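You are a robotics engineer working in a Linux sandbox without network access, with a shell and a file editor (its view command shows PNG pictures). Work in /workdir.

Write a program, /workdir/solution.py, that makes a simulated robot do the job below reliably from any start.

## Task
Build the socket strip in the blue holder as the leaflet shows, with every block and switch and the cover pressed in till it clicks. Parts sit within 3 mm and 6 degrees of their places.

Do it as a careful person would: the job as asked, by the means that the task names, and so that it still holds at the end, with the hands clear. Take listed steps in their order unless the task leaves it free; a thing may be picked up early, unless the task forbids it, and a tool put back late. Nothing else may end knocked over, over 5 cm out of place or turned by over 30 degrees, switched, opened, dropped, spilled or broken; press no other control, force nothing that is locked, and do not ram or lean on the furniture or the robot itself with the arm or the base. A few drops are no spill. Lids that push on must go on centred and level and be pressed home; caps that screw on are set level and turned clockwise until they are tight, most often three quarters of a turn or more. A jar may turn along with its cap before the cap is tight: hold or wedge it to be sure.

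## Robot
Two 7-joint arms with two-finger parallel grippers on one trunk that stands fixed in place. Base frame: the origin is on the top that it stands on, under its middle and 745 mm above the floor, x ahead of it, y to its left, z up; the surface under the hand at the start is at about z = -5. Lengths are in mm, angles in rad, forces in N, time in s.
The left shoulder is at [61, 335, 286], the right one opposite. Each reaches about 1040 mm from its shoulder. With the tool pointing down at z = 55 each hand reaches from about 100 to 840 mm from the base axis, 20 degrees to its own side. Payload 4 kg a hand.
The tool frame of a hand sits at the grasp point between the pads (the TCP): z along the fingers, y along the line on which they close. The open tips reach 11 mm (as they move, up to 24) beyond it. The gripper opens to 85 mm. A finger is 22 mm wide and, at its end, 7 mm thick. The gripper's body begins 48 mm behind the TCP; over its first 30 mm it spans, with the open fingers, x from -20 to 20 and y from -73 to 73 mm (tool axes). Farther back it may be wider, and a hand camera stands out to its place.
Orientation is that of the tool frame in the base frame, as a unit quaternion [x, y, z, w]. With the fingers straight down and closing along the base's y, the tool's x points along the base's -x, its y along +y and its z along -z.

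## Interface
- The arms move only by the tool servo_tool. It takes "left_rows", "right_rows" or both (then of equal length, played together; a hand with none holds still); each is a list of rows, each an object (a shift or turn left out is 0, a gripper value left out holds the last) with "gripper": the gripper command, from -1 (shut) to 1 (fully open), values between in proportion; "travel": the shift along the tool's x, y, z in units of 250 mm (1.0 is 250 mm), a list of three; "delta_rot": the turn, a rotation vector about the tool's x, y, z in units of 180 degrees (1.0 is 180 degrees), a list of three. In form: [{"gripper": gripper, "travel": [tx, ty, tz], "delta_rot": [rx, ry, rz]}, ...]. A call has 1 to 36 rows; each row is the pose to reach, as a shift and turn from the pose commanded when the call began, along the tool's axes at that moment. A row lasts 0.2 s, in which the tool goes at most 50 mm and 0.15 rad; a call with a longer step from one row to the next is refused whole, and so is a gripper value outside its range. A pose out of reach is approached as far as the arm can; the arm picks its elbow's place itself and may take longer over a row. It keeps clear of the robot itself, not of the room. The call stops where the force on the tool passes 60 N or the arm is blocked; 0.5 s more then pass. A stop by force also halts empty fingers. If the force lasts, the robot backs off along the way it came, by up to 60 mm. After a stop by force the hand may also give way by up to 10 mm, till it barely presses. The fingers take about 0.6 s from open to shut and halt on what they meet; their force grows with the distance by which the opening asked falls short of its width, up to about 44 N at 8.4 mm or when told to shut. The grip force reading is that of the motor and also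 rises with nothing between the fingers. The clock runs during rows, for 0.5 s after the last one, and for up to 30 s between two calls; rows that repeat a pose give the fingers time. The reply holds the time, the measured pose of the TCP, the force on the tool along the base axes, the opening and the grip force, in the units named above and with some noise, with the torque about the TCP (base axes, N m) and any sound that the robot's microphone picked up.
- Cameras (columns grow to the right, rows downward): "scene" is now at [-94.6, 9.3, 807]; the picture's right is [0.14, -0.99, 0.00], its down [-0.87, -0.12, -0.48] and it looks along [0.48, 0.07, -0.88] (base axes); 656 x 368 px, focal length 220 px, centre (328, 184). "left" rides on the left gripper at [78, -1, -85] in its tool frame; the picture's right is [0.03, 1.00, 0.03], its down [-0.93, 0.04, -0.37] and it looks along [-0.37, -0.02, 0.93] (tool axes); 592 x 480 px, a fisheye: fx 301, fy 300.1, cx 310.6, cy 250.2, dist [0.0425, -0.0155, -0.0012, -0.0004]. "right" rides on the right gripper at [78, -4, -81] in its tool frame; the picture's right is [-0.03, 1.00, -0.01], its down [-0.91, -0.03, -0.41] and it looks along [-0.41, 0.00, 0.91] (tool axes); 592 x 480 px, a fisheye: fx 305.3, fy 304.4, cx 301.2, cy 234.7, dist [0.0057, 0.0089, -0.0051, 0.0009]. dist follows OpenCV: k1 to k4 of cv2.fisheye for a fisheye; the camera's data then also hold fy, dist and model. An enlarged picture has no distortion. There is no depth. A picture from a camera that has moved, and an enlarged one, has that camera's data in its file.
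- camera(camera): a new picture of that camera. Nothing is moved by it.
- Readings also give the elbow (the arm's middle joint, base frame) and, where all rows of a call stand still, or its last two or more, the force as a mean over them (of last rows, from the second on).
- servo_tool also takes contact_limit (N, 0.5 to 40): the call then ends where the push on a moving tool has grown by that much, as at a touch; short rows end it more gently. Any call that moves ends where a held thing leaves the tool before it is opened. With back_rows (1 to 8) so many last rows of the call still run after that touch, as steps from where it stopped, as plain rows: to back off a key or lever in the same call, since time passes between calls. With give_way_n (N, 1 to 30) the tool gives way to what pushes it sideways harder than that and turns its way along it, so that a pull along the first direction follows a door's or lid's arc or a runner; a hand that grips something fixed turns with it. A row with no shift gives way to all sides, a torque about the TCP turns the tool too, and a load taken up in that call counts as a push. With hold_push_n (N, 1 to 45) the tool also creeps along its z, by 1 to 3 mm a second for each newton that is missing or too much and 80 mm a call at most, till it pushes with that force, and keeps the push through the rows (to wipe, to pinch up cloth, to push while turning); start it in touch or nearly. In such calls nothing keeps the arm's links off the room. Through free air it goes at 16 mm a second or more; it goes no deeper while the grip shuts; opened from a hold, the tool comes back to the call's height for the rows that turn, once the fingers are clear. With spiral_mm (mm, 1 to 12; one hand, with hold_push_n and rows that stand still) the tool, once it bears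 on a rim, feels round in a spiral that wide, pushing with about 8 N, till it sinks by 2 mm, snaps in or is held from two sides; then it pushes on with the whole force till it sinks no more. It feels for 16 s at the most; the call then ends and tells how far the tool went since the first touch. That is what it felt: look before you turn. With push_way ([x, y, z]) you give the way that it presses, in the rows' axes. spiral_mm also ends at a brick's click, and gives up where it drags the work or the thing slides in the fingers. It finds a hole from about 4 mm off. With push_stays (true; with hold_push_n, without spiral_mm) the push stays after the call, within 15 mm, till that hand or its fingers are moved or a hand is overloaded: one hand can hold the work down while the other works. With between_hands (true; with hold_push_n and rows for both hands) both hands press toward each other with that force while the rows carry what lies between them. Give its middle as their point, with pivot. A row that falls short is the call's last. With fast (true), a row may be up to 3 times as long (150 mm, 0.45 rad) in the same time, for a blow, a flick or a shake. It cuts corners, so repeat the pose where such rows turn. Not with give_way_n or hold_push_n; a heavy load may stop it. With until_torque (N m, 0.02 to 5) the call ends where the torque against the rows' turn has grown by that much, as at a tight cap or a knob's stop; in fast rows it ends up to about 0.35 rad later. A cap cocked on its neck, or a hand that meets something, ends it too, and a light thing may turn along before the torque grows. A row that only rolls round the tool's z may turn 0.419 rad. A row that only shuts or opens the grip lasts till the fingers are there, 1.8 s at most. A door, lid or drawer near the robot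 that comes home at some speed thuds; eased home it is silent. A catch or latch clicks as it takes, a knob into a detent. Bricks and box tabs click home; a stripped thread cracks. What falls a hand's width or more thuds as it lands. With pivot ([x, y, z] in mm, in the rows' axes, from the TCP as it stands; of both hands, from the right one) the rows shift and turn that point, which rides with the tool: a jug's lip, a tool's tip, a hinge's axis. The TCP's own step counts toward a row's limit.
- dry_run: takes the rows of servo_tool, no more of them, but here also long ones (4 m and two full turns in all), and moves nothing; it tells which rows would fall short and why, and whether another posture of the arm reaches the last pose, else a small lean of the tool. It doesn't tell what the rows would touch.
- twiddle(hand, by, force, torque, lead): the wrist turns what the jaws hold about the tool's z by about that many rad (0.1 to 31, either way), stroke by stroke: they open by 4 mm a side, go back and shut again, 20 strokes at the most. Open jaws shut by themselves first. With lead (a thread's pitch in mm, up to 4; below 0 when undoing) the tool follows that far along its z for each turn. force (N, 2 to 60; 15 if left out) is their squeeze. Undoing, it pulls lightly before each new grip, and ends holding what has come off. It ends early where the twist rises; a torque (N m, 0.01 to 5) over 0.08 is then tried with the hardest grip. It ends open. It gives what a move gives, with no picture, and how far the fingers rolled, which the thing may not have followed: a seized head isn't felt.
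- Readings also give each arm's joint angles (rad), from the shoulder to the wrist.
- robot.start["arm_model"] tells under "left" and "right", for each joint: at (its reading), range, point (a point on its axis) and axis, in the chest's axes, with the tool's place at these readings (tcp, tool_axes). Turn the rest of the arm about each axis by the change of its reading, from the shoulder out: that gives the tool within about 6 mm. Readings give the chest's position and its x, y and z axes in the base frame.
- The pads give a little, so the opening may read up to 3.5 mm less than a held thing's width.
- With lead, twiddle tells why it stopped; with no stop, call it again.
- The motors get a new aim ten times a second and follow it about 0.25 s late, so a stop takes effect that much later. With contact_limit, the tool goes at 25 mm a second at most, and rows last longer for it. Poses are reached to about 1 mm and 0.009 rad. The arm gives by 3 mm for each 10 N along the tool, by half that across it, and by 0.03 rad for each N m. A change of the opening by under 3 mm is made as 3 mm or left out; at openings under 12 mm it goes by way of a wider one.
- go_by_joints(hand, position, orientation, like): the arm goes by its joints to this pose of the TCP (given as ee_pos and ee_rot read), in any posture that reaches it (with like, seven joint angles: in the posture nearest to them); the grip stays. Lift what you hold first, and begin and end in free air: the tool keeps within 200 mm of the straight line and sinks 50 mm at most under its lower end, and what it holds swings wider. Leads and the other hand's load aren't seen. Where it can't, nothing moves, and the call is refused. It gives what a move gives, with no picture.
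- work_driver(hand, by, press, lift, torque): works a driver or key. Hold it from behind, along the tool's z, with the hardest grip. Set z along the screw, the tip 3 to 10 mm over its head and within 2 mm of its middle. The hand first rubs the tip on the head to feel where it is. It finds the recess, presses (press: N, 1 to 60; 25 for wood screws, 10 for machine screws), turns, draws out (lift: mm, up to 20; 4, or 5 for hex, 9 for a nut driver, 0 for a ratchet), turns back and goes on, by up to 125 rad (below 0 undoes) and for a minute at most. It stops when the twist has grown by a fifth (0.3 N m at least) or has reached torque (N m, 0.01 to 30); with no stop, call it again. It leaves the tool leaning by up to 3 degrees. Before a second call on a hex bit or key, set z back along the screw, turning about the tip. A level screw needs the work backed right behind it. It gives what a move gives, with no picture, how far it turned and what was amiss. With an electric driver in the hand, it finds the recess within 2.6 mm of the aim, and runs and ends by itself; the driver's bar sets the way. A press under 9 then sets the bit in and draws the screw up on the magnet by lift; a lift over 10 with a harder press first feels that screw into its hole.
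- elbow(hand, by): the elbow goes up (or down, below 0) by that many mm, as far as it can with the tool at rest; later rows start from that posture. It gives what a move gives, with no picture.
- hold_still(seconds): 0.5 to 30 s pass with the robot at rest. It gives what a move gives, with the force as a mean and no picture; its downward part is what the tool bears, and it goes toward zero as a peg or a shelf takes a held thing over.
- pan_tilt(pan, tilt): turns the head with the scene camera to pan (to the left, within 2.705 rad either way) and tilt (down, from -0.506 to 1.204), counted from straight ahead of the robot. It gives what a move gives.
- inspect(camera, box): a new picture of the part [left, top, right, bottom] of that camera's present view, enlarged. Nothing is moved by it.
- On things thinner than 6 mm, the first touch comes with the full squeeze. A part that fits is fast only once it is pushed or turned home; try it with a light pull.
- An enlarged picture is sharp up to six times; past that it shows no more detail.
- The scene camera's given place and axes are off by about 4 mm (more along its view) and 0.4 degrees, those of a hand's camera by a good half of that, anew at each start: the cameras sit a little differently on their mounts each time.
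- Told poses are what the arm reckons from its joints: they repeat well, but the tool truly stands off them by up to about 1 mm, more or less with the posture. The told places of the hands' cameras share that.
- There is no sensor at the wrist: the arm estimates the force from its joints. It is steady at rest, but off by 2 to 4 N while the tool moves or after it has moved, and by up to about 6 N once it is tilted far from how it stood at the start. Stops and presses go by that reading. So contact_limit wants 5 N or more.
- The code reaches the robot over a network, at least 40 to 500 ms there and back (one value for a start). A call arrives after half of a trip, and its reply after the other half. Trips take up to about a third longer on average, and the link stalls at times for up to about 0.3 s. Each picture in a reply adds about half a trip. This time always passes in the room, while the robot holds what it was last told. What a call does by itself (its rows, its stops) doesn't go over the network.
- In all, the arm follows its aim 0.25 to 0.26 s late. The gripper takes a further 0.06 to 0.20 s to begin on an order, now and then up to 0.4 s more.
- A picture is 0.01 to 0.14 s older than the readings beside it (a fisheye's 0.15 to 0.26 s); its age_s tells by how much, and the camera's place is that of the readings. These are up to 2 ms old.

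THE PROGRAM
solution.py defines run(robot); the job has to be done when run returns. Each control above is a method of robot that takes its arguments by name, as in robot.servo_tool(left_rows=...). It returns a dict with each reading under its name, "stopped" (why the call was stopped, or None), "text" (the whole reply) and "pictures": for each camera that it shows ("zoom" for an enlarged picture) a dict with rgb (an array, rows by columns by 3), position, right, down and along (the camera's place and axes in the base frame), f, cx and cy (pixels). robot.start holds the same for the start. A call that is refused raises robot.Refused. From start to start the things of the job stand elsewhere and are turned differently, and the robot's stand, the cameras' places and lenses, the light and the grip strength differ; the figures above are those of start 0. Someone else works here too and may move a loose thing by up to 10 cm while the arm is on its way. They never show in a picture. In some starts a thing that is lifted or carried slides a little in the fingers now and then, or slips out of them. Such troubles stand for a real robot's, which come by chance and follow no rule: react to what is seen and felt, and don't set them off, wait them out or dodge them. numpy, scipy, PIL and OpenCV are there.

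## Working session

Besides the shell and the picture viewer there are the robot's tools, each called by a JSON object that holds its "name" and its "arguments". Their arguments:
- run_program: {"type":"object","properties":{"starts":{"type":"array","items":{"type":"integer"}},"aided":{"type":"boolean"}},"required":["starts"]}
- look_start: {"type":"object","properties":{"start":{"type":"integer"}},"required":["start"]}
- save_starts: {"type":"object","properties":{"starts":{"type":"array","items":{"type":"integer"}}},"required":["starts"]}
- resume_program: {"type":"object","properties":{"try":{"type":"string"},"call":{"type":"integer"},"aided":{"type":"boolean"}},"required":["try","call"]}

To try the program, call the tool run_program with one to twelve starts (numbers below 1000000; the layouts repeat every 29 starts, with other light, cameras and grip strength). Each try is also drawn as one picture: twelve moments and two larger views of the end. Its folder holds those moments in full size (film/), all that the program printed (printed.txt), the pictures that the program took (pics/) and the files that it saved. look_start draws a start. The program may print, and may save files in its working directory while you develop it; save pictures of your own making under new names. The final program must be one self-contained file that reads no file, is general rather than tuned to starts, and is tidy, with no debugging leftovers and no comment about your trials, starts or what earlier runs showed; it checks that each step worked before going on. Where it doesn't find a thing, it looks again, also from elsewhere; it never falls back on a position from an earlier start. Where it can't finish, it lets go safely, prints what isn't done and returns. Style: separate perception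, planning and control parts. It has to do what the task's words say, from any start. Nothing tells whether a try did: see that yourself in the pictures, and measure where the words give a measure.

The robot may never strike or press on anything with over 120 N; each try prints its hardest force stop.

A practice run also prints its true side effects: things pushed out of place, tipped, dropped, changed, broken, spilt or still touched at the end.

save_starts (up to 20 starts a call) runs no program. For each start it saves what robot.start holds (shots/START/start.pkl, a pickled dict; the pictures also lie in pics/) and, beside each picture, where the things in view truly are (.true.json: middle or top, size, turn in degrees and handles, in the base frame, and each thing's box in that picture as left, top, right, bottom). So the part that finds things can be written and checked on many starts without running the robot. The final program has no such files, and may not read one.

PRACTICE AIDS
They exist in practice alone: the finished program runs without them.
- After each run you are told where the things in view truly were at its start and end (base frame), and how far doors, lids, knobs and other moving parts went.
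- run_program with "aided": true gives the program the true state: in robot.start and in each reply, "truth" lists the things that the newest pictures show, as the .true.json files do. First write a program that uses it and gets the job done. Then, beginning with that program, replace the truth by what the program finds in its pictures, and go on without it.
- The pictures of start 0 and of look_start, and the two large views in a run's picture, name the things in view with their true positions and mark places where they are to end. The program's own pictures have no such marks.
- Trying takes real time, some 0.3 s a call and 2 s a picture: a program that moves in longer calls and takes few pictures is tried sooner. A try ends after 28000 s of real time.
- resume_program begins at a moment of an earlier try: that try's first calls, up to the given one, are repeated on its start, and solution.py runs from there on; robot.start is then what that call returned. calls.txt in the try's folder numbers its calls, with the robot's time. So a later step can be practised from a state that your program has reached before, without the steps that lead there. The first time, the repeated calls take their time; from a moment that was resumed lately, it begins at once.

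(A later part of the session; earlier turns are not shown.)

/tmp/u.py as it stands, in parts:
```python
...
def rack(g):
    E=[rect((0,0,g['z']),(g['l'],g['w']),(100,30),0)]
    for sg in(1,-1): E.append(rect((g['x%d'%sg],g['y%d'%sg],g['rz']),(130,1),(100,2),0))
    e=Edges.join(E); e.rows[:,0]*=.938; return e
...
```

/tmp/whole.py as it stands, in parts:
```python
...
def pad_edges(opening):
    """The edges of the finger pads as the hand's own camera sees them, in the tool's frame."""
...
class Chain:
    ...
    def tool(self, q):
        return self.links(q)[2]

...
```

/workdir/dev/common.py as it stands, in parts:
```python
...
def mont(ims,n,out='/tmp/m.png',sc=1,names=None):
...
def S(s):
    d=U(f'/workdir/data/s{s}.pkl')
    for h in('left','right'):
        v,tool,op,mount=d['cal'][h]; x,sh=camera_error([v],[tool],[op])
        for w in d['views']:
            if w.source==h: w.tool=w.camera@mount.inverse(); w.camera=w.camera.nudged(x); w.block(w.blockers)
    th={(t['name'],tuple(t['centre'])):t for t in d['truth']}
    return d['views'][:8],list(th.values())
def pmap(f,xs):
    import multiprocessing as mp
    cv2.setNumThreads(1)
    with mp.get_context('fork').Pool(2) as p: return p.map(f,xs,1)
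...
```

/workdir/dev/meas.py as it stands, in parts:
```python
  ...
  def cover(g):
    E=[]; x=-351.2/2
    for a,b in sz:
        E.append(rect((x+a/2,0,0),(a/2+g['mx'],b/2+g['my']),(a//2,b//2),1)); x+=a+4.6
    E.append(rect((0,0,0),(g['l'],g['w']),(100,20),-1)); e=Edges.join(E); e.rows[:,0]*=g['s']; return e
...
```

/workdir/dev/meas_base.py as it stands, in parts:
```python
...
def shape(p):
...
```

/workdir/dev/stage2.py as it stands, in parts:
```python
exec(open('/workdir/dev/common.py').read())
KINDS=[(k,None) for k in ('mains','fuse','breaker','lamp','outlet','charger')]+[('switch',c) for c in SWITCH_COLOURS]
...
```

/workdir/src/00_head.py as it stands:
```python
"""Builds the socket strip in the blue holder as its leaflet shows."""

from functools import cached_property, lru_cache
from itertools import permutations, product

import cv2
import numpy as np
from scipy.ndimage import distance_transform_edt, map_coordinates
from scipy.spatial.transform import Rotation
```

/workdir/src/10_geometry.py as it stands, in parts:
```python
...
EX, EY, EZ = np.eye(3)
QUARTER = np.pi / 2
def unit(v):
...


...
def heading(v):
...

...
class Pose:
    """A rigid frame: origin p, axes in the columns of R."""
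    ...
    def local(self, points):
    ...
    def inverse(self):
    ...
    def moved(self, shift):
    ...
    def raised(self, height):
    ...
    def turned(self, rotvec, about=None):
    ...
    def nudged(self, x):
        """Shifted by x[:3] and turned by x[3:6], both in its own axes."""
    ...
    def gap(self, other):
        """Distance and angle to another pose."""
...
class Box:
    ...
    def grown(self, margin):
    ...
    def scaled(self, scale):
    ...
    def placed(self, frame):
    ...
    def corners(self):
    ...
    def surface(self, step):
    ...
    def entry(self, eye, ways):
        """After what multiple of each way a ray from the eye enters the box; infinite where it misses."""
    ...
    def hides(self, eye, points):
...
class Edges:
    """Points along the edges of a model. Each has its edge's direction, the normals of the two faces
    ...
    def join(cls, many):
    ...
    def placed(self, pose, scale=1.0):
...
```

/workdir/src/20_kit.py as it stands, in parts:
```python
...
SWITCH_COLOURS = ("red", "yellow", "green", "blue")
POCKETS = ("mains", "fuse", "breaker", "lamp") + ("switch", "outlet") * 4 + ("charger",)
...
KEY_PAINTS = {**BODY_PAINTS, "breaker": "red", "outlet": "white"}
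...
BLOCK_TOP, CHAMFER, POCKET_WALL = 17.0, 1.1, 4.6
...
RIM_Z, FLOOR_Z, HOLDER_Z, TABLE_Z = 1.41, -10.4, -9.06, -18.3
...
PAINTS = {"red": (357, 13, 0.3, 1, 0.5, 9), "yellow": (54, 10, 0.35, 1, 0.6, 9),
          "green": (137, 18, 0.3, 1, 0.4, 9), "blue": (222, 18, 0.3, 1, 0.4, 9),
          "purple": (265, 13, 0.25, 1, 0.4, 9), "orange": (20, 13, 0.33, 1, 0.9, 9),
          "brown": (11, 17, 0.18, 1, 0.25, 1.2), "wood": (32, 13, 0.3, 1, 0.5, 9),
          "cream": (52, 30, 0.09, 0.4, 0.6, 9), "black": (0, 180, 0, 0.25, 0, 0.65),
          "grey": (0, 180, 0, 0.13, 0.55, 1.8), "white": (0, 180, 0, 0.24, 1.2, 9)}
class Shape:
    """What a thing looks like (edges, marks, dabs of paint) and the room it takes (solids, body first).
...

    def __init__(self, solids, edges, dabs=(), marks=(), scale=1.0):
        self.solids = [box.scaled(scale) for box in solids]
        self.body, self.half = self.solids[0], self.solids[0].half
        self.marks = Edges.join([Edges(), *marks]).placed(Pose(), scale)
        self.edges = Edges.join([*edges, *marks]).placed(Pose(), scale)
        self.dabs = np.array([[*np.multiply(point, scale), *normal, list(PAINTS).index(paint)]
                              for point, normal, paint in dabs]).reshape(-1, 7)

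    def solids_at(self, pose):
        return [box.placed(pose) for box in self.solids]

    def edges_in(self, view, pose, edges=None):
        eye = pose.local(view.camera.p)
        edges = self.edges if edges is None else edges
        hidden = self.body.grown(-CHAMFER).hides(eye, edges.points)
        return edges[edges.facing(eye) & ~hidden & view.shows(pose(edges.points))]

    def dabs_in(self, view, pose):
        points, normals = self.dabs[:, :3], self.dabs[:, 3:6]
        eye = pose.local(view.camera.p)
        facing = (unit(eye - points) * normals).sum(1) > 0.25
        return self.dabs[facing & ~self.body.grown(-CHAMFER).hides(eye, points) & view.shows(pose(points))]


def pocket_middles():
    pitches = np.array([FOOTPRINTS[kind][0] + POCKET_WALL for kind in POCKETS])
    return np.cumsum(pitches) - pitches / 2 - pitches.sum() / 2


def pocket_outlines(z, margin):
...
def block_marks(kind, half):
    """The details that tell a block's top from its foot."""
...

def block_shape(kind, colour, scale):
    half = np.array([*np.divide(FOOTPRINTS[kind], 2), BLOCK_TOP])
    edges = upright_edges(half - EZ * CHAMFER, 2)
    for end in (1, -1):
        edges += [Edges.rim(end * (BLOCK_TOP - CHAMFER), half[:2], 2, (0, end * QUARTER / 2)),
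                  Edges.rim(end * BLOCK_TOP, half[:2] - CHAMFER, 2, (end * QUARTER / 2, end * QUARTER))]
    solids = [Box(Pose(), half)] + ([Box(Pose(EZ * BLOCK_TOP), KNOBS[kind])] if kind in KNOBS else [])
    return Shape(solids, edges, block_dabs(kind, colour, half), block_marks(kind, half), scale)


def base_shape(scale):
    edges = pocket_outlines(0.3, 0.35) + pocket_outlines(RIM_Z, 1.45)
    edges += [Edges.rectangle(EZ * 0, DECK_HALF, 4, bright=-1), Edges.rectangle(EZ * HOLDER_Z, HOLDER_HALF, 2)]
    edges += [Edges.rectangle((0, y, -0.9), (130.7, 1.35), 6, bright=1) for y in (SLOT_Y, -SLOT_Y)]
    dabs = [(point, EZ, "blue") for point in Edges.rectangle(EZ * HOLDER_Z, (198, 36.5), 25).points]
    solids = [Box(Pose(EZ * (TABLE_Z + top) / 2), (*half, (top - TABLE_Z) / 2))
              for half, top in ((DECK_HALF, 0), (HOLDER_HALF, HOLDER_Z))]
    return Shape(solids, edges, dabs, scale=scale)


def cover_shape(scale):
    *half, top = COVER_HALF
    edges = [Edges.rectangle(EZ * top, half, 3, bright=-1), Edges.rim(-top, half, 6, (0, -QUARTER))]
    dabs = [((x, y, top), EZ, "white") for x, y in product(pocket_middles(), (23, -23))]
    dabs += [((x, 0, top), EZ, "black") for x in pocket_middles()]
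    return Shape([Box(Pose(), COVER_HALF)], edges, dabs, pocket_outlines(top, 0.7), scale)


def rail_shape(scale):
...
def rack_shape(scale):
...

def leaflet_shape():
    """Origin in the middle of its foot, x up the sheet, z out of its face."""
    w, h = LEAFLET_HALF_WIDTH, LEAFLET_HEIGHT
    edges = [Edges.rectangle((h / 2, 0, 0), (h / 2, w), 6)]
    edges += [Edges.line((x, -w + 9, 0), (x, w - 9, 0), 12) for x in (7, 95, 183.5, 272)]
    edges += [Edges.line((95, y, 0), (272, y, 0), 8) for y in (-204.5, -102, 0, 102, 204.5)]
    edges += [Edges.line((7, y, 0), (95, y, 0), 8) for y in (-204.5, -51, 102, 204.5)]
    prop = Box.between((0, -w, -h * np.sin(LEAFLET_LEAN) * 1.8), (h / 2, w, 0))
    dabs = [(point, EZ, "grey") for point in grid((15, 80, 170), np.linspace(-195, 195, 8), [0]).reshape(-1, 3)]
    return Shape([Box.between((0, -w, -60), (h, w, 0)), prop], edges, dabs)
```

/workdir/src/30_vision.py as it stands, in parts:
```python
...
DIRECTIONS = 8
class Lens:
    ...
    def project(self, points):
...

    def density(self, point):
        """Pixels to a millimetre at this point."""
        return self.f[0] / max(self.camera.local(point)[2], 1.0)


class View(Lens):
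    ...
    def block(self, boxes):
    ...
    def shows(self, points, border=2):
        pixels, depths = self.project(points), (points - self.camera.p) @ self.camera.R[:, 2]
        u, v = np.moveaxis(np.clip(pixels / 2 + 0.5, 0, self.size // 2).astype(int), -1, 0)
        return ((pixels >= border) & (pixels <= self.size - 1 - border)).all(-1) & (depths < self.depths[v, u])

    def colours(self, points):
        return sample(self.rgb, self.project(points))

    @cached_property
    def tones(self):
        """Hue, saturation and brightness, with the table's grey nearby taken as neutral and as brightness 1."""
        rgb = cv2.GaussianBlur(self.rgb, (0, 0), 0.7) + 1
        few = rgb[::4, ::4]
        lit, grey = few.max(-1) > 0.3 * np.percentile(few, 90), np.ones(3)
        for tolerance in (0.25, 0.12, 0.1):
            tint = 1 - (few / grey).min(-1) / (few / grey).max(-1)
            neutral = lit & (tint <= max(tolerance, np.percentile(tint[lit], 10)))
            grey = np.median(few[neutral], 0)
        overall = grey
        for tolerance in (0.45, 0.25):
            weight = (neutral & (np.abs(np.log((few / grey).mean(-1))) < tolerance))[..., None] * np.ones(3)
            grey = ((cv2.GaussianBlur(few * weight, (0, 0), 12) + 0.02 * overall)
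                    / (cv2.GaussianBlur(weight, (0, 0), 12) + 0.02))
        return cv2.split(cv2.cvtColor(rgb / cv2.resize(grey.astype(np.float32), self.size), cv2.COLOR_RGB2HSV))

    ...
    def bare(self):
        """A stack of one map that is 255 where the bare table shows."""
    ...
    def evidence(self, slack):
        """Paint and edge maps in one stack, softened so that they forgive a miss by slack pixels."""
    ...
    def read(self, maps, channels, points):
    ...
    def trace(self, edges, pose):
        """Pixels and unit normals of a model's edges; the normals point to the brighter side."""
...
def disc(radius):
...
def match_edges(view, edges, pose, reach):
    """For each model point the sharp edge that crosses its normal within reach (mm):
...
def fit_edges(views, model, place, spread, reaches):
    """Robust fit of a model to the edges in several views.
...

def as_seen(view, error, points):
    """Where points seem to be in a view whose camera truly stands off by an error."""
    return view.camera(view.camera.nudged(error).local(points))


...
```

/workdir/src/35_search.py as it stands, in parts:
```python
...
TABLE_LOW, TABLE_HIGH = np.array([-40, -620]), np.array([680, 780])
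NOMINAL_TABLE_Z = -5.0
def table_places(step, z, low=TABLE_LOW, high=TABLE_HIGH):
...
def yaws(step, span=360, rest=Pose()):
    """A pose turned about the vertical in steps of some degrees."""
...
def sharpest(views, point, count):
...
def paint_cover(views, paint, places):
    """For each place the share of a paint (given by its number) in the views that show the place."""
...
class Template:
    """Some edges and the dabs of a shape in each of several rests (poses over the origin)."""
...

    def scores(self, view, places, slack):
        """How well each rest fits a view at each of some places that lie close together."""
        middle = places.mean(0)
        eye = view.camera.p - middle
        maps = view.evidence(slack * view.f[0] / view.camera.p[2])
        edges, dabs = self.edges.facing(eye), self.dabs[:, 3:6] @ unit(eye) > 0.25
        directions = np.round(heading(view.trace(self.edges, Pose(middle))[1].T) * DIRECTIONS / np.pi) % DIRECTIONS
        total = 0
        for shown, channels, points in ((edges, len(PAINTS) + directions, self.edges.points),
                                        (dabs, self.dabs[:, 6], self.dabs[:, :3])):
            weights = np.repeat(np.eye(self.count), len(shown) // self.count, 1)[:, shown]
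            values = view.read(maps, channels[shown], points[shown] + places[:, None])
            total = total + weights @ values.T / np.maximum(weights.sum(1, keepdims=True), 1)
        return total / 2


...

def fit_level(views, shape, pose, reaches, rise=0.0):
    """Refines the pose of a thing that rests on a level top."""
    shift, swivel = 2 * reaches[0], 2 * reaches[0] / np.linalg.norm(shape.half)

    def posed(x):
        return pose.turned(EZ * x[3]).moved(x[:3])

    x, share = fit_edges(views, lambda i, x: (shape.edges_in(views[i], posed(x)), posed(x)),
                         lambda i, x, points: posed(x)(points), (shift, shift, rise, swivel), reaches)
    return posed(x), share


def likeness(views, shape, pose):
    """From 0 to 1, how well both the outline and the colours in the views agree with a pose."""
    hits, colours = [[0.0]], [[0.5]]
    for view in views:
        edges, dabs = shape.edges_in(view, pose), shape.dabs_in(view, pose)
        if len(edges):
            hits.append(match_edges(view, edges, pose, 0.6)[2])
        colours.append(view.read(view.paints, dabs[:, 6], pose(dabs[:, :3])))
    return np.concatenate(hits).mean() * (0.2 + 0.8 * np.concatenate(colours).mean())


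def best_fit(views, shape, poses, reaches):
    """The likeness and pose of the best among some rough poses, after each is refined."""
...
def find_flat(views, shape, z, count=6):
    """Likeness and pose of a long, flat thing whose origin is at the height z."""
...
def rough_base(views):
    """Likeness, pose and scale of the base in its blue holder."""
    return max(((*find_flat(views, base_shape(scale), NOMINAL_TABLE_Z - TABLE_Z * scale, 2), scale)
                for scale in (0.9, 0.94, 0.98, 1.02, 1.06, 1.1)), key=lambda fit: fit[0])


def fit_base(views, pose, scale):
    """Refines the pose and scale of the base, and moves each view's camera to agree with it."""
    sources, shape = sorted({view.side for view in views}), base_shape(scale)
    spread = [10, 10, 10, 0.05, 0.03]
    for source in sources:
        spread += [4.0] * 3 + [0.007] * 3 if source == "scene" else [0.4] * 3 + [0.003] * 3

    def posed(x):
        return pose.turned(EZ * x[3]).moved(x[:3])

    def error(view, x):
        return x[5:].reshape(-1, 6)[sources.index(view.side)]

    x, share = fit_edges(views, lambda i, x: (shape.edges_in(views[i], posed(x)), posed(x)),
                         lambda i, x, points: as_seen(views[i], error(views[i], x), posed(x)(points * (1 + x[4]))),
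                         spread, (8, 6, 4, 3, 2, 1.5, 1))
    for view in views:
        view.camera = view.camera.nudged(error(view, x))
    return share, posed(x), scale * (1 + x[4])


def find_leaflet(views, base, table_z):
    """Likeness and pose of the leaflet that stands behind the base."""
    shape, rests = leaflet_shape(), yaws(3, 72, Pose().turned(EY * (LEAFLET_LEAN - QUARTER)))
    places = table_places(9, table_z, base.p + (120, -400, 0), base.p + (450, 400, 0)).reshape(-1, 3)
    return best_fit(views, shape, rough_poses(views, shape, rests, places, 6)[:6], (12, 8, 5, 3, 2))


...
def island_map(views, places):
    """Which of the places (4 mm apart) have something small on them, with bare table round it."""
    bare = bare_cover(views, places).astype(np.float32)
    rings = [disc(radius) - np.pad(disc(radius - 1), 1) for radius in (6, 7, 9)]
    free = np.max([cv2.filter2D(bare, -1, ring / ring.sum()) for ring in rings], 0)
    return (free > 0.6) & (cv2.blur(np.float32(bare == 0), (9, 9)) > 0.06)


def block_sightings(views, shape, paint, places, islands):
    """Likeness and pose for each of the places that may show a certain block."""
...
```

```bash
cd /workdir && python - <<'E'
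p='src/20_kit.py'; s=open(p).read()
a=s.index("    def __init__(self, solids, edges, dabs=()"); b=s.index("def pocket_middles")
s=s[:a]+'''    def __init__(self, solids, edges, dabs=(), marks=(), scale=1.0):
        self.nominal = solids, edges, dabs, marks
        self.solids = [box.scaled(scale) for box in solids]
        self.body, self.half = self.solids[0], self.solids[0].half
        self.marks = Edges.join([Edges(), *marks]).placed(Pose(), scale)
        self.edges = Edges.join([*edges, *marks]).placed(Pose(), scale)
        self.dabs = np.array([[*np.multiply(point, scale), *normal, list(PAINTS).index(paint)]
                              for point, normal, paint in dabs]).reshape(-1, 7)

    def at_scale(self, scale):
        return Shape(*self.nominal, scale)

    def in_sight(self, view, pose, points):
        seen, eye = view.shows(pose(points)), pose.local(view.camera.p)
        for box in self.solids:
            seen &= ~box.grown(-np.minimum(CHAMFER, box.half / 2)).hides(eye, points)
        return seen

    def edges_in(self, view, pose, edges=None):
        edges = self.edges if edges is None else edges
        return edges[edges.facing(pose.local(view.camera.p)) & self.in_sight(view, pose, edges.points)]

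    def dabs_in(self, view, pose):
        points, normals = self.dabs[:, :3], self.dabs[:, 3:6]
        facing = (unit(pose.local(view.camera.p) - points) * normals).sum(1) > 0.25
        return self.dabs[facing & self.in_sight(view, pose, points)]


'''+s[b:]
s=s.replace("block_shape(kind, colour, scale)","block_shape(kind, colour)").replace("block_marks(kind, half), scale)","block_marks(kind, half))").replace("_shape(scale):","_shape():").replace(", scale=scale)",")").replace("pocket_outlines(top, 0.7), scale)","pocket_outlines(top, 0.7))")
open(p,'w').write(s)

p='src/30_vision.py'; s=open(p).read()
a=s.index("def as_seen")
s=s[:a]+'''def as_seen(frame, error, points):
    """Where points seem to be to a camera on a frame that truly stands off by an error."""
    return frame(frame.nudged(error).local(points))


def camera_error(view, opening):
    """How far a hand's camera truly stands from where it is told to be, from its view of the fingers."""
    edges = pad_edges(opening)
    edges = edges[view.within(view.project(view.tool(edges.points)), 20)]
    return fit_edges([view], lambda i, x: (edges, view.tool),
                     lambda i, x, points: as_seen(view.camera, x, view.tool(points)),
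                     [2.5] * 3 + [0.0045] * 3, (7, 5, 3.5, 2.5, 1.5, 0.8, 0.5))


'''
s=s.replace('''    def density(self, point):''','''    def within(self, pixels, border):
        return ((pixels >= border) & (pixels <= self.size - 1 - border)).all(-1)

    def density(self, point):''').replace("return ((pixels >= border) & (pixels <= self.size - 1 - border)).all(-1) & (depths","return self.within(pixels, border) & (depths")
open(p,'w').write(s)

p='src/35_search.py'; s=open(p).read()
s=s.replace("base_shape(scale), NOMINAL","base_shape().at_scale(scale), NOMINAL")
a=s.index("def fit_base"); b=s.index("def find_leaflet")
s=s[:a]+s[b:]
s=s.replace("""    return (free > 0.6) & (cv2.blur(np.float32(bare == 0), (9, 9)) > 0.06)""","""    covered = np.max([(1 - view.read(view.bare, 0, places)) * view.shows(places) for view in views], 0)
    return (free > 0.6) & (cv2.blur(covered, (7, 7)) > 0.5)""")
s+='''def mark_evidence(view, shape, pose):
    """Above 0 if the marks that should be seen in this pose are there, below 0 if they are missing."""
    marks = shape.edges_in(view, pose, shape.marks)
    return (match_edges(view, marks, pose, 0.5)[2] - 0.3).sum() / (len(marks) + 10) if len(marks) else 0.0


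def sort_out_faces(views, shape, pose):
    """Likeness and pose of a block after trying every way of laying it in the place where it was seen."""
    level, fits = pose.R[:, np.abs(pose.R[2]).argmin()], []
    foot = pose.p - EZ * (np.abs(pose.R[2]) @ shape.half)
    for tip, span in ((EX * 0, 180), (EX * np.pi, 180), (EY * QUARTER, 360), (EX * QUARTER, 360)):
        face = Pose(foot).turned(tip).turned(EZ * heading(level))
        for rest in yaws(90, span, face.raised(np.abs(face.R[2]) @ shape.half)):
            score, fit = best_fit(views, shape, [rest], (5, 3.5, 2.5, 1.5, 1, 0.6))
            fits.append((score + 0.5 * np.mean([mark_evidence(view, shape, fit) for view in views]), score, fit))
    return max(fits, key=lambda fit: fit[0])[1:]


'''
open(p,'w').write(s)
E
cat > src/40_bench.py <<'E'
# ======================================================================
# Perception: what is where on the bench
# ======================================================================

LEAST_LIKENESS = 0.42


class Thing:
    """Something on the bench; its pose is None while it is not known where it is.

    A part of the strip also has a seat, which is its pose in the base's frame at nominal scale."""

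    def __init__(self, kind, shape, colour=None):
        self.kind, self.shape, self.colour = kind, shape, colour
        self.pose = self.seat = None
        self.seated = self.examined = False

    def __str__(self):
        return f"{self.colour} {self.kind}" if self.colour else self.kind

    def solids(self):
        return [box.placed(self.pose) for box in self.shape.solids] if self.pose else []

    def overlaps(self, other, pose):
        """Whether another thing in that pose would take the same room as this one."""
        points = other.shape.body.placed(pose).surface(8)
        return any(box.distance(points).min() < -3 for box in self.solids())


class Bench:
    """The table with the kit and whatever else stands on it."""

    def __init__(self):
        self.scale, self.table_z, self.clutter = 1.0, NOMINAL_TABLE_Z, Clutter()
        self.base, self.rack = Thing("base", base_shape()), Thing("rack", rack_shape())
        self.leaflet, self.cover = Thing("leaflet", leaflet_shape()), Thing("cover", cover_shape())
        self.rails = [Thing("rail", rail_shape()) for _ in range(2)]
        self.blocks = [Thing(kind, block_shape(kind, None)) for kind in POCKETS if kind != "switch"]
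        self.blocks += [Thing("switch", block_shape("switch", colour), colour) for colour in SWITCH_COLOURS]
        self.parts = [*self.rails, *self.blocks, self.cover]
        self.kit = [self.base, self.rack, *self.parts]

    def solids(self, but=()):
        return [box for thing in (self.leaflet, *self.kit) if thing not in but for box in thing.solids()]

    def seat_of(self, part):
        return Pose(part.seat.p * self.scale, part.seat.R)

    def rescale(self, scale):
        self.scale = scale
        for thing in self.kit:
            thing.shape = thing.shape.at_scale(scale)

    def find_fixtures(self, views):
        """Finds the base, the rack and the leaflet, and with them the kit's scale; tells whether it did."""
        score, base, scale = rough_base(views)
        self.rescale(scale)
        fits = [(score, base), find_flat(views, self.rack.shape, self.table_z + self.rack.shape.half[2]),
                find_leaflet(views, base, self.table_z)]
        if min(score for score, _ in fits) > LEAST_LIKENESS:
            self.base.pose, self.rack.pose, self.leaflet.pose = (pose for _, pose in fits)
            self.adjust(views, [self.base, self.rack], (8, 6, 4, 3, 2, 1.5))
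        return self.base.pose is not None

    def adjust(self, views, things, reaches):
        """Fits the things, the kit's scale, the table's height and the tilt of each camera all together."""
        pairs = [(view, k) for view in views for k, thing in enumerate(things)
                 if len(thing.shape.edges_in(view, thing.pose)) > 20]
        spread = [8, 0.03] + [0.005, 0.005, 0.001] * 2
        spread += [value for thing in things for value in (8, 8, 0.5, 8 / thing.shape.half.max())]

        def error(view, x):
            return np.r_[0, 0, 0, x[2:5] if view.side == "left" else x[5:8]]

        def posed(k, x):
            own, pose = x[8:].reshape(-1, 4)[k], things[k].pose
            return pose.turned(EZ * own[3]).moved(own[:3]).raised(x[0] + x[1] * (pose.p[2] - self.table_z))

        def model(i, x):
            view, k = pairs[i]
            return things[k].shape.edges_in(view, posed(k, x)), posed(k, x)

        def place(i, x, points):
            view, k = pairs[i]
            return as_seen(view.tool, error(view, x), posed(k, x)(points * (1 + x[1])))

        x, _ = fit_edges([view for view, _ in pairs], model, place, spread, reaches)
        for view in views:
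            view.camera = view.tool.nudged(error(view, x)) @ view.tool.inverse() @ view.camera
        for k, thing in enumerate(things):
            thing.pose = posed(k, x)
        self.table_z += x[0]
        self.rescale(self.scale * (1 + x[1]))

    def find_parts(self, views):
        """Checks that the loose parts are where they were, and searches for the others."""
        for part in (*self.blocks, self.cover):
            if part.pose and not part.seated:
                score, pose = best_fit(views, part.shape, [part.pose], (4, 3, 2, 1.5))
                part.pose = pose if score > LEAST_LIKENESS + 0.1 and pose.gap(part.pose)[0] < 5 else None
        places = table_places(4, self.table_z)
        islands, sightings = island_map(views, places), []
        lost = [part for part in self.blocks if not part.pose]
        for part in {str(part): part for part in lost}.values():
            fits = block_sightings(views, part.shape, part.colour or KEY_PAINTS[part.kind], places, islands)
            sightings += [(*fit, twin) for fit in fits for twin in lost if str(twin) == str(part)]
        if not self.cover.pose:
            sightings.append((*find_flat(views, self.cover.shape, self.table_z + self.cover.shape.half[2]), self.cover))
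        for score, pose, part in sorted(sightings, key=lambda sighting: -sighting[0]):
            if score > LEAST_LIKENESS and not part.pose and not any(other.overlaps(part, pose) for other in self.kit):
                part.pose, part.examined = pose, False


E
cat > src/38_clutter.py <<'E'
class Clutter:
    """The room taken by things that are not part of the kit. Till it is mapped, that is all the low air."""

    STEP, LOW, TALL = 6.0, 150.0, 275.0

    def __init__(self):
        self.gaps = self.origin = None

    def distance(self, points):
        if self.gaps is None:
            return points[:, 2] - self.TALL
        return map_coordinates(self.gaps, (points - self.origin).T / self.STEP, order=1, cval=999.0)

    def map(self, views, known, table_z):
        """Takes as clutter what shows in two views where neither the table nor a known box should."""
        places = table_places(self.STEP, table_z, TABLE_LOW - 120, TABLE_HIGH + 60)
        cells = places[:, :, None] + np.arange(0, self.TALL + 100, self.STEP)[:, None] * EZ
        clear = np.zeros(cells.shape[:3], bool)
        for view in views:
            view.block(known)
            clear[~clear] = view.shows(cells[~clear]) & (view.read(view.bare, 0, cells[~clear]) > 0)
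            view.block(box.grown(7) for box in known)
        seen = np.array([view.shows(places) for view in views])
        expanse = (np.array([view.read(view.expanse(), 0, places) for view in views]) * seen).any(0)
        outline = cv2.convexHull(cv2.findNonZero(expanse.astype(np.uint8)))
        table = cv2.erode(cv2.fillConvexPoly(np.zeros(expanse.shape, np.uint8), outline, 1), disc(2))
        bulky = cv2.morphologyEx(table * (seen.any(0) & ~expanse), cv2.MORPH_OPEN, disc(14))
        footing = cv2.erode(table * ((seen.sum(0) > 0) & ~clear[:, :, 0]), disc(2))
        open_cells = ~clear & (cells[..., 2] < table_z + self.LOW) & (cv2.dilate(footing, disc(13)) > 0)[..., None]
        taken = ~clear & (cells[..., 2] < table_z + self.TALL) & (cv2.dilate(bulky, disc(6)) > 0)[..., None]
        taken[open_cells] |= np.sum([view.shows(cells[open_cells]) for view in views], 0) > 1
        taken[0, 0, 0] = True
        self.gaps, self.origin = (distance_transform_edt(~taken) - 0.5) * self.STEP, cells[0, 0, 0]


E
python - <<'E'
p='/workdir/src/30_vision.py'; s=open(p).read()
s=s.replace('''    @cached_property
    def paints(self):''','''    def expanse(self):
        """Like bare, but only its largest patch, which leaves out the blank faces of large things."""
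        unblocked = cv2.resize(np.isinf(self.depths).astype(np.uint8), self.size)
        labels = cv2.connectedComponents(self.bare[0] * unblocked)[1]
        return (labels == np.bincount(labels.ravel(), minlength=2)[1:].argmax() + 1)[None] * np.uint8(255)

    @cached_property
    def paints(self):''')
open(p,'w').write(s)
p='/workdir/dev/common.py'; s=open(p).read()
s=s.replace("x,sh=camera_error([v],[tool],[op])","v.tool=tool; x,sh=camera_error(v,op)")
s+='''
def topmap(b,views):
    c=b.clutter; h=((c.gaps<0)*np.arange(1,c.gaps.shape[2]+1)).max(2)*c.STEP
    pl=table_places(2,b.table_z,TABLE_LOW-120,TABLE_HIGH+60); num=0;den=1e-9
    for v in views:
        w=v.within(v.project(pl),2)*(v.shows(pl)+.02)*(v.camera.p[2]/np.linalg.norm(pl-v.camera.p,axis=-1))**60; num=num+w[...,None]*v.colours(pl); den=den+w[...,None]
    im=(num/np.maximum(den-1e-9,1e-30)).astype(np.uint8); H=cv2.resize(h,im.shape[1::-1],interpolation=0); col=cv2.applyColorMap(np.clip(H*.9,0,255).astype(np.uint8),cv2.COLORMAP_JET)[...,::-1]
    im[H>0]=im[H>0]*.4+col[H>0]*.6
    for t in [b.leaflet]+b.kit:
        for bx in t.solids()[:1]: cv2.polylines(im,[cv2.convexHull(((bx.corners()[:,:2]-pl[0,0,:2])/2)[:,::-1].round().astype(np.int32))],True,(0,255,0))
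    return im[::-1,::-1]
def report(b,tr):
    out=[]
    for p in b.blocks+[b.cover]:
        T=np.array([t['centre'] for t in tr if (p.colour or p.kind)+' ' in t['name']+' '])
        out.append(p.pose.p-T[np.linalg.norm(T-p.pose.p,axis=1).argmin()] if p.pose else np.ones(3)*99)
    out=np.array(out); e=np.linalg.norm(out,axis=1); return out.mean(0),e.max().round(1),str((b.blocks+[b.cover])[e.argmax()])
'''
open(p,'w').write(s)
E
cat > dev/stage1.py <<'E'
exec(open('/workdir/dev/common.py').read())
def f(s):
    views,tr=S(s); b=Bench(); t=[time.time()]
    ok=b.find_fixtures(views); t.append(time.time())
    for v in views: v.block(b.leaflet.solids())
    b.find_parts(views); t.append(time.time()); r0=report(b,tr)
    b.adjust(views,[x for x in b.kit if x.pose],(4,3,2,1.5,1)); t.append(time.time())
    b.clutter.map(views,b.solids(),b.table_z); t.append(time.time())
    cov=[t for t in tr if 'cover' in t['name']][0]
    print(s,np.diff(t).round(),round(b.scale/(cov['size'][0]/365.6),4),*r0,*report(b,tr),'base dz',round(b.base.pose.p[2]+TABLE_Z*b.scale-b.table_z,2),flush=True)
    pickle.dump(b,open(f'/workdir/data/bench{s}.pkl','wb'))
    return topmap(b,views)
ss=[int(a) for a in sys.argv[1:]] or range(12)
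mont(pmap(f,ss),3,sc=.62,names=ss)
E
python dev/stage1.py
```

```text
0 [ 5. 22.  3.  3.] 0.9992 [0.3  0.06 0.03] 2.4 breaker [-0.84 -0.39  0.46] 2.1 red switch base dz -1.02
1 [ 5. 29.  2.  3.] 1.0061 [ 2.98  1.19 -3.96] 7.4 yellow switch [ 1.39  0.09 -2.1 ] 4.4 yellow switch base dz -1.85
2 [ 5. 30.  4.  3.] 1.0008 [-0.14  0.28  0.05] 2.0 blue switch [-0.97  0.2  -0.1 ] 2.7 blue switch base dz -0.49
3 [ 5. 35.  4.  3.] 0.9957 [-2.93  0.67  3.42] 6.8 red switch [-2.61  0.82  3.65] 6.7 red switch base dz -0.76
4 [ 8. 28.  4.  4.] 0.998 [-1.89 -0.1   1.21] 3.9 red switch [-1.97  0.03  1.43] 3.9 red switch base dz -0.77
5 [ 8. 20.  3.  3.] 1.0019 [-0.55 -0.66  0.46] 3.2 green switch [-0.75 -0.58  1.07] 3.5 green switch base dz -1.52
7 [ 8. 19.  3.  3.] 0.9988 [-0.28 -0.22 -0.38] 2.2 breaker [-0.24 -0.13  0.03] 2.3 breaker base dz -0.83
6 [ 6. 26.  4.  3.] 0.9992 [-0.03  0.52  0.04] 2.5 yellow switch [-0.96  0.34  0.87] 3.1 yellow switch base dz -0.97
8 [ 7. 26.  3.  3.] 0.9994 [-0.86 -0.57 -0.34] 2.4 blue switch [-0.95 -0.42  0.58] 2.5 blue switch base dz -1.27
9 [ 7. 27.  3.  3.] 1.0011 [-0.57  0.03 -0.45] 2.7 red switch [-0.41  0.08 -0.11] 2.4 red switch base dz -0.81
10 [ 6. 29.  3.  3.] 1.0022 [ 0.41  0.21 -0.87] 2.2 mains [-0.08 -0.18 -0.61] 1.9 yellow switch base dz -0.94
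11 [ 7. 26.  3.  3.] 1.0003 [-1.48 -0.47 -0.09] 2.9 breaker [-1.32 -0.24  0.52] 2.5 breaker base dz -0.87
```

View /tmp/m.png

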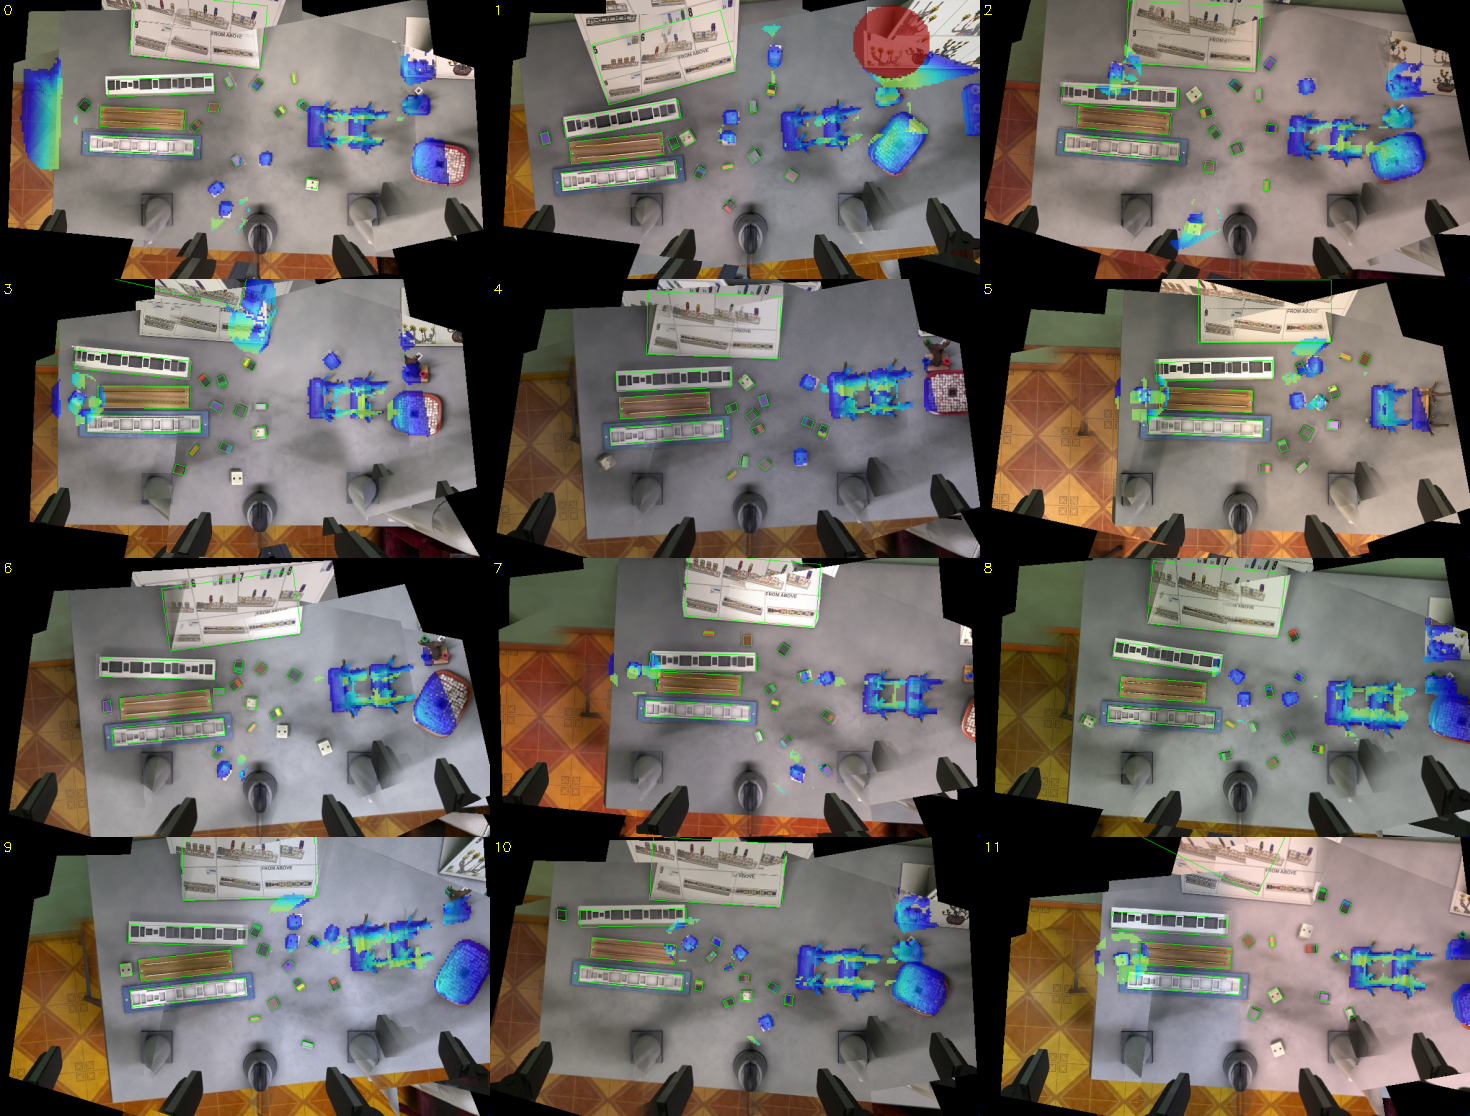

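```bash
cd /workdir && python - <<'E'
p='src/40_bench.py'; s=open(p).read()
s=s.replace("""        points = other.shape.body.placed(pose).surface(8)
        return any(box.distance(points).min() < -3 for box in self.solids())""","""        points = other.shape.body.grown(-4).placed(pose).surface(8)
        return any(box.distance(points).min() < 0 for box in self.solids())""")
open(p,'w').write(s)
p='src/30_vision.py'; s=open(p).read()
a=s.index("        overall = grey\n"); b=s.index("    @cached_property\n    def bare")
s=s[:a]+'''        level, light = (few / grey).mean(-1), 1.0
        for tolerance in (0.45, 0.25):
            weight = 1.0 * (neutral & (np.abs(np.log(level / light)) < tolerance))
            light = (cv2.GaussianBlur(level * weight, (0, 0), 12) + 0.02) / (cv2.GaussianBlur(weight, (0, 0), 12) + 0.02)
        balanced = rgb / grey / cv2.resize(light, self.size)[..., None]
        return cv2.split(cv2.cvtColor(balanced.astype(np.float32), cv2.COLOR_RGB2HSV))

'''+s[b:]
open(p,'w').write(s)
p='src/35_search.py'; s=open(p).read()
a=s.index("    def scores(self, view"); b=s.index("def fit_level")
s=s[:a]+'''    def scores(self, views, places, slack):
        """How well each rest fits the views at each of some places that lie close together."""
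        middle, sums, counts = places.mean(0), np.zeros((2, self.count, len(places))), np.zeros((2, self.count, 1))
        for view in views:
            eye, maps = view.camera.p - middle, view.evidence(slack * view.f[0] / view.camera.p[2])
            angles = np.round(heading(view.trace(self.edges, Pose(middle))[1].T) * DIRECTIONS / np.pi) % DIRECTIONS
            cues = [(self.edges.points, self.edges.facing(eye), len(PAINTS) + angles),
                    (self.dabs[:, :3], self.dabs[:, 3:6] @ unit(eye) > 0.25, self.dabs[:, 6])]
            for k, (points, facing, channels) in enumerate(cues):
                shown = facing & view.shows(points + middle, 15)
                owners = np.repeat(np.eye(self.count), len(shown) // self.count, 1)[:, shown]
                sums[k] += owners @ view.read(maps, channels[shown], points[shown] + places[:, None]).T
                counts[k] += owners.sum(1, keepdims=True)
        return (sums / (counts + [[[40]], [[2]]])).mean(0)


def rough_poses(views, shape, rests, places, slack):
    """For each patch of the places the best placement of a shape, the best first."""
    template, found = Template(shape, rests), []
    while len(places):
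        close = np.abs(places - places[0] - 30 * EX).max(1) < 36
        patch, places = places[close], places[~close]
        scores = template.scores(sharpest(views, patch.mean(0), 4), patch, slack)
        rest, place = np.unravel_index(scores.argmax(), scores.shape)
        found.append((scores.max(), rests[rest].moved(patch[place])))
    return [pose for _, pose in sorted(found, key=lambda entry: -entry[0])]


'''+s[b:]
s=s.replace("hits, colours = [[0.0]], [[0.5]]","hits, colours = [np.zeros(len(shape.edges) // 20)], [[0.5]]")
open(p,'w').write(s)
p='src/38_clutter.py'; s=open(p).read()
a=s.index("    def map(self")
s=s[:a]+'''    def map(self, views, known, table_z):
        """Takes as clutter what stands where the views should show either the table or a known box.

        Wide areas without table are tall things if they are pale, and else the room beyond its edge."""
        places = table_places(self.STEP, table_z, TABLE_LOW - 120, TABLE_HIGH + 60)
        heights = np.arange(0, self.TALL + 100, self.STEP)
        cells = places[:, :, None] + heights[:, None] * EZ
        solid = np.broadcast_to(heights < self.TALL, cells.shape[:3]).copy()
        for view in views:
            solid[solid] = ~view.block(known).shows(cells[solid]) | (view.read(view.bare, 0, cells[solid]) == 0)
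            view.block(box.grown(7) for box in known)
        table = np.any([view.read(view.expanse(), 0, places) * view.shows(places) for view in views], 0)
        table |= np.any([box.distance(places) < 30 for box in known], 0)
        wide = cv2.morphologyEx(np.uint8(~table), cv2.MORPH_OPEN, disc(9))
        pale = cv2.blur(sum(paint_cover(views, list(PAINTS).index(paint), places) for paint in ("grey", "white")), (9, 9))
        tall = cv2.dilate(cv2.erode(wide * (pale > 0.4), disc(4)), disc(10))[..., None] > 0
        low = solid & (heights < self.LOW) & (tall | (cv2.dilate(wide, disc(3))[..., None] == 0))
        low[low] = np.sum([view.shows(cells[low]) for view in views], 0) > 1
        lumps = label(low, np.ones((3, 3, 3)))[0]
        standing = lumps[:, :, 0][cv2.erode(np.uint8(low[:, :, 0]), disc(1)) > 0]
        taken = (solid & tall) | np.isin(lumps, standing)
        taken[0, 0, 0] = True
        self.gaps, self.origin = (distance_transform_edt(~taken) - 0.5) * self.STEP, cells[0, 0, 0]


'''
open(p,'w').write(s)
E
sed -i 's/import distance_transform_edt, map/import distance_transform_edt, label, map/' src/00_head.py
sed -i "s/b.clutter.map(views,b.solids(),b.table_z)/b.clutter.map(views,b.solids()+MAST+[x for h in('left','right') for x in Chain(h).stand(np.zeros(7))[:2]],b.table_z)/" dev/stage1.py; python dev/stage1.py | cut -c1-150
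```

```text
0 [ 5. 30.  3.  3.] 0.9993 [0.39 0.19 0.03] 2.4 breaker [-0.74 -0.16  0.46] 2.1 red switch base dz -1.0
1 [ 5. 42.  3.  3.] 1.0059 [ 3.34  1.15 -3.96] 7.5 yellow switch [ 1.25  0.31 -1.84] 4.2 green switch base dz -1.94
2 [ 6. 40.  4.  3.] 1.0008 [-0.27  0.17  0.05] 2.0 blue switch [-0.95  0.17 -0.31] 2.7 blue switch base dz -0.36
3 [ 5. 35.  4.  3.] 0.9958 [-3.02  0.47  3.42] 6.8 red switch [-2.85  0.58  3.33] 6.6 red switch base dz -0.66
5 [ 7. 22.  3.  3.] 1.0019 [-0.7  -0.6   0.46] 3.2 green switch [-0.91 -0.5   0.91] 3.5 green switch base dz -1.38
4 [ 7. 33.  4.  3.] 0.998 [-1.88 -0.13  1.21] 3.9 red switch [-1.91 -0.02  1.32] 3.9 red switch base dz -0.68
7 [ 7. 22.  3.  3.] 0.9988 [-0.35 -0.2  -0.38] 2.2 breaker [-0.26 -0.15  0.  ] 2.3 breaker base dz -0.83
6 [ 6. 32.  4.  3.] 0.9991 [-0.1   0.44  0.04] 2.5 yellow switch [-1.05  0.23  0.82] 3.1 yellow switch base dz -0.93
8 [ 7. 32.  4.  3.] 0.9994 [-0.76 -0.58 -0.34] 2.4 blue switch [-0.79 -0.43  0.65] 2.5 blue switch base dz -1.31
9 [ 7. 32.  4.  3.] 1.0015 [-0.52  0.06 -0.45] 2.7 red switch [-0.39  0.09 -0.2 ] 2.4 red switch base dz -0.8
11 [ 6. 24.  3.  3.] 1.0002 [-1.39 -0.5  -0.09] 2.9 breaker [-1.19 -0.35  0.41] 2.5 breaker base dz -0.77
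10 [ 5. 33.  3.  3.] 1.0021 [ 0.53  0.17 -0.87] 2.2 mains [-0.13 -0.21 -0.54] 2.0 yellow switch base dz -0.97
```

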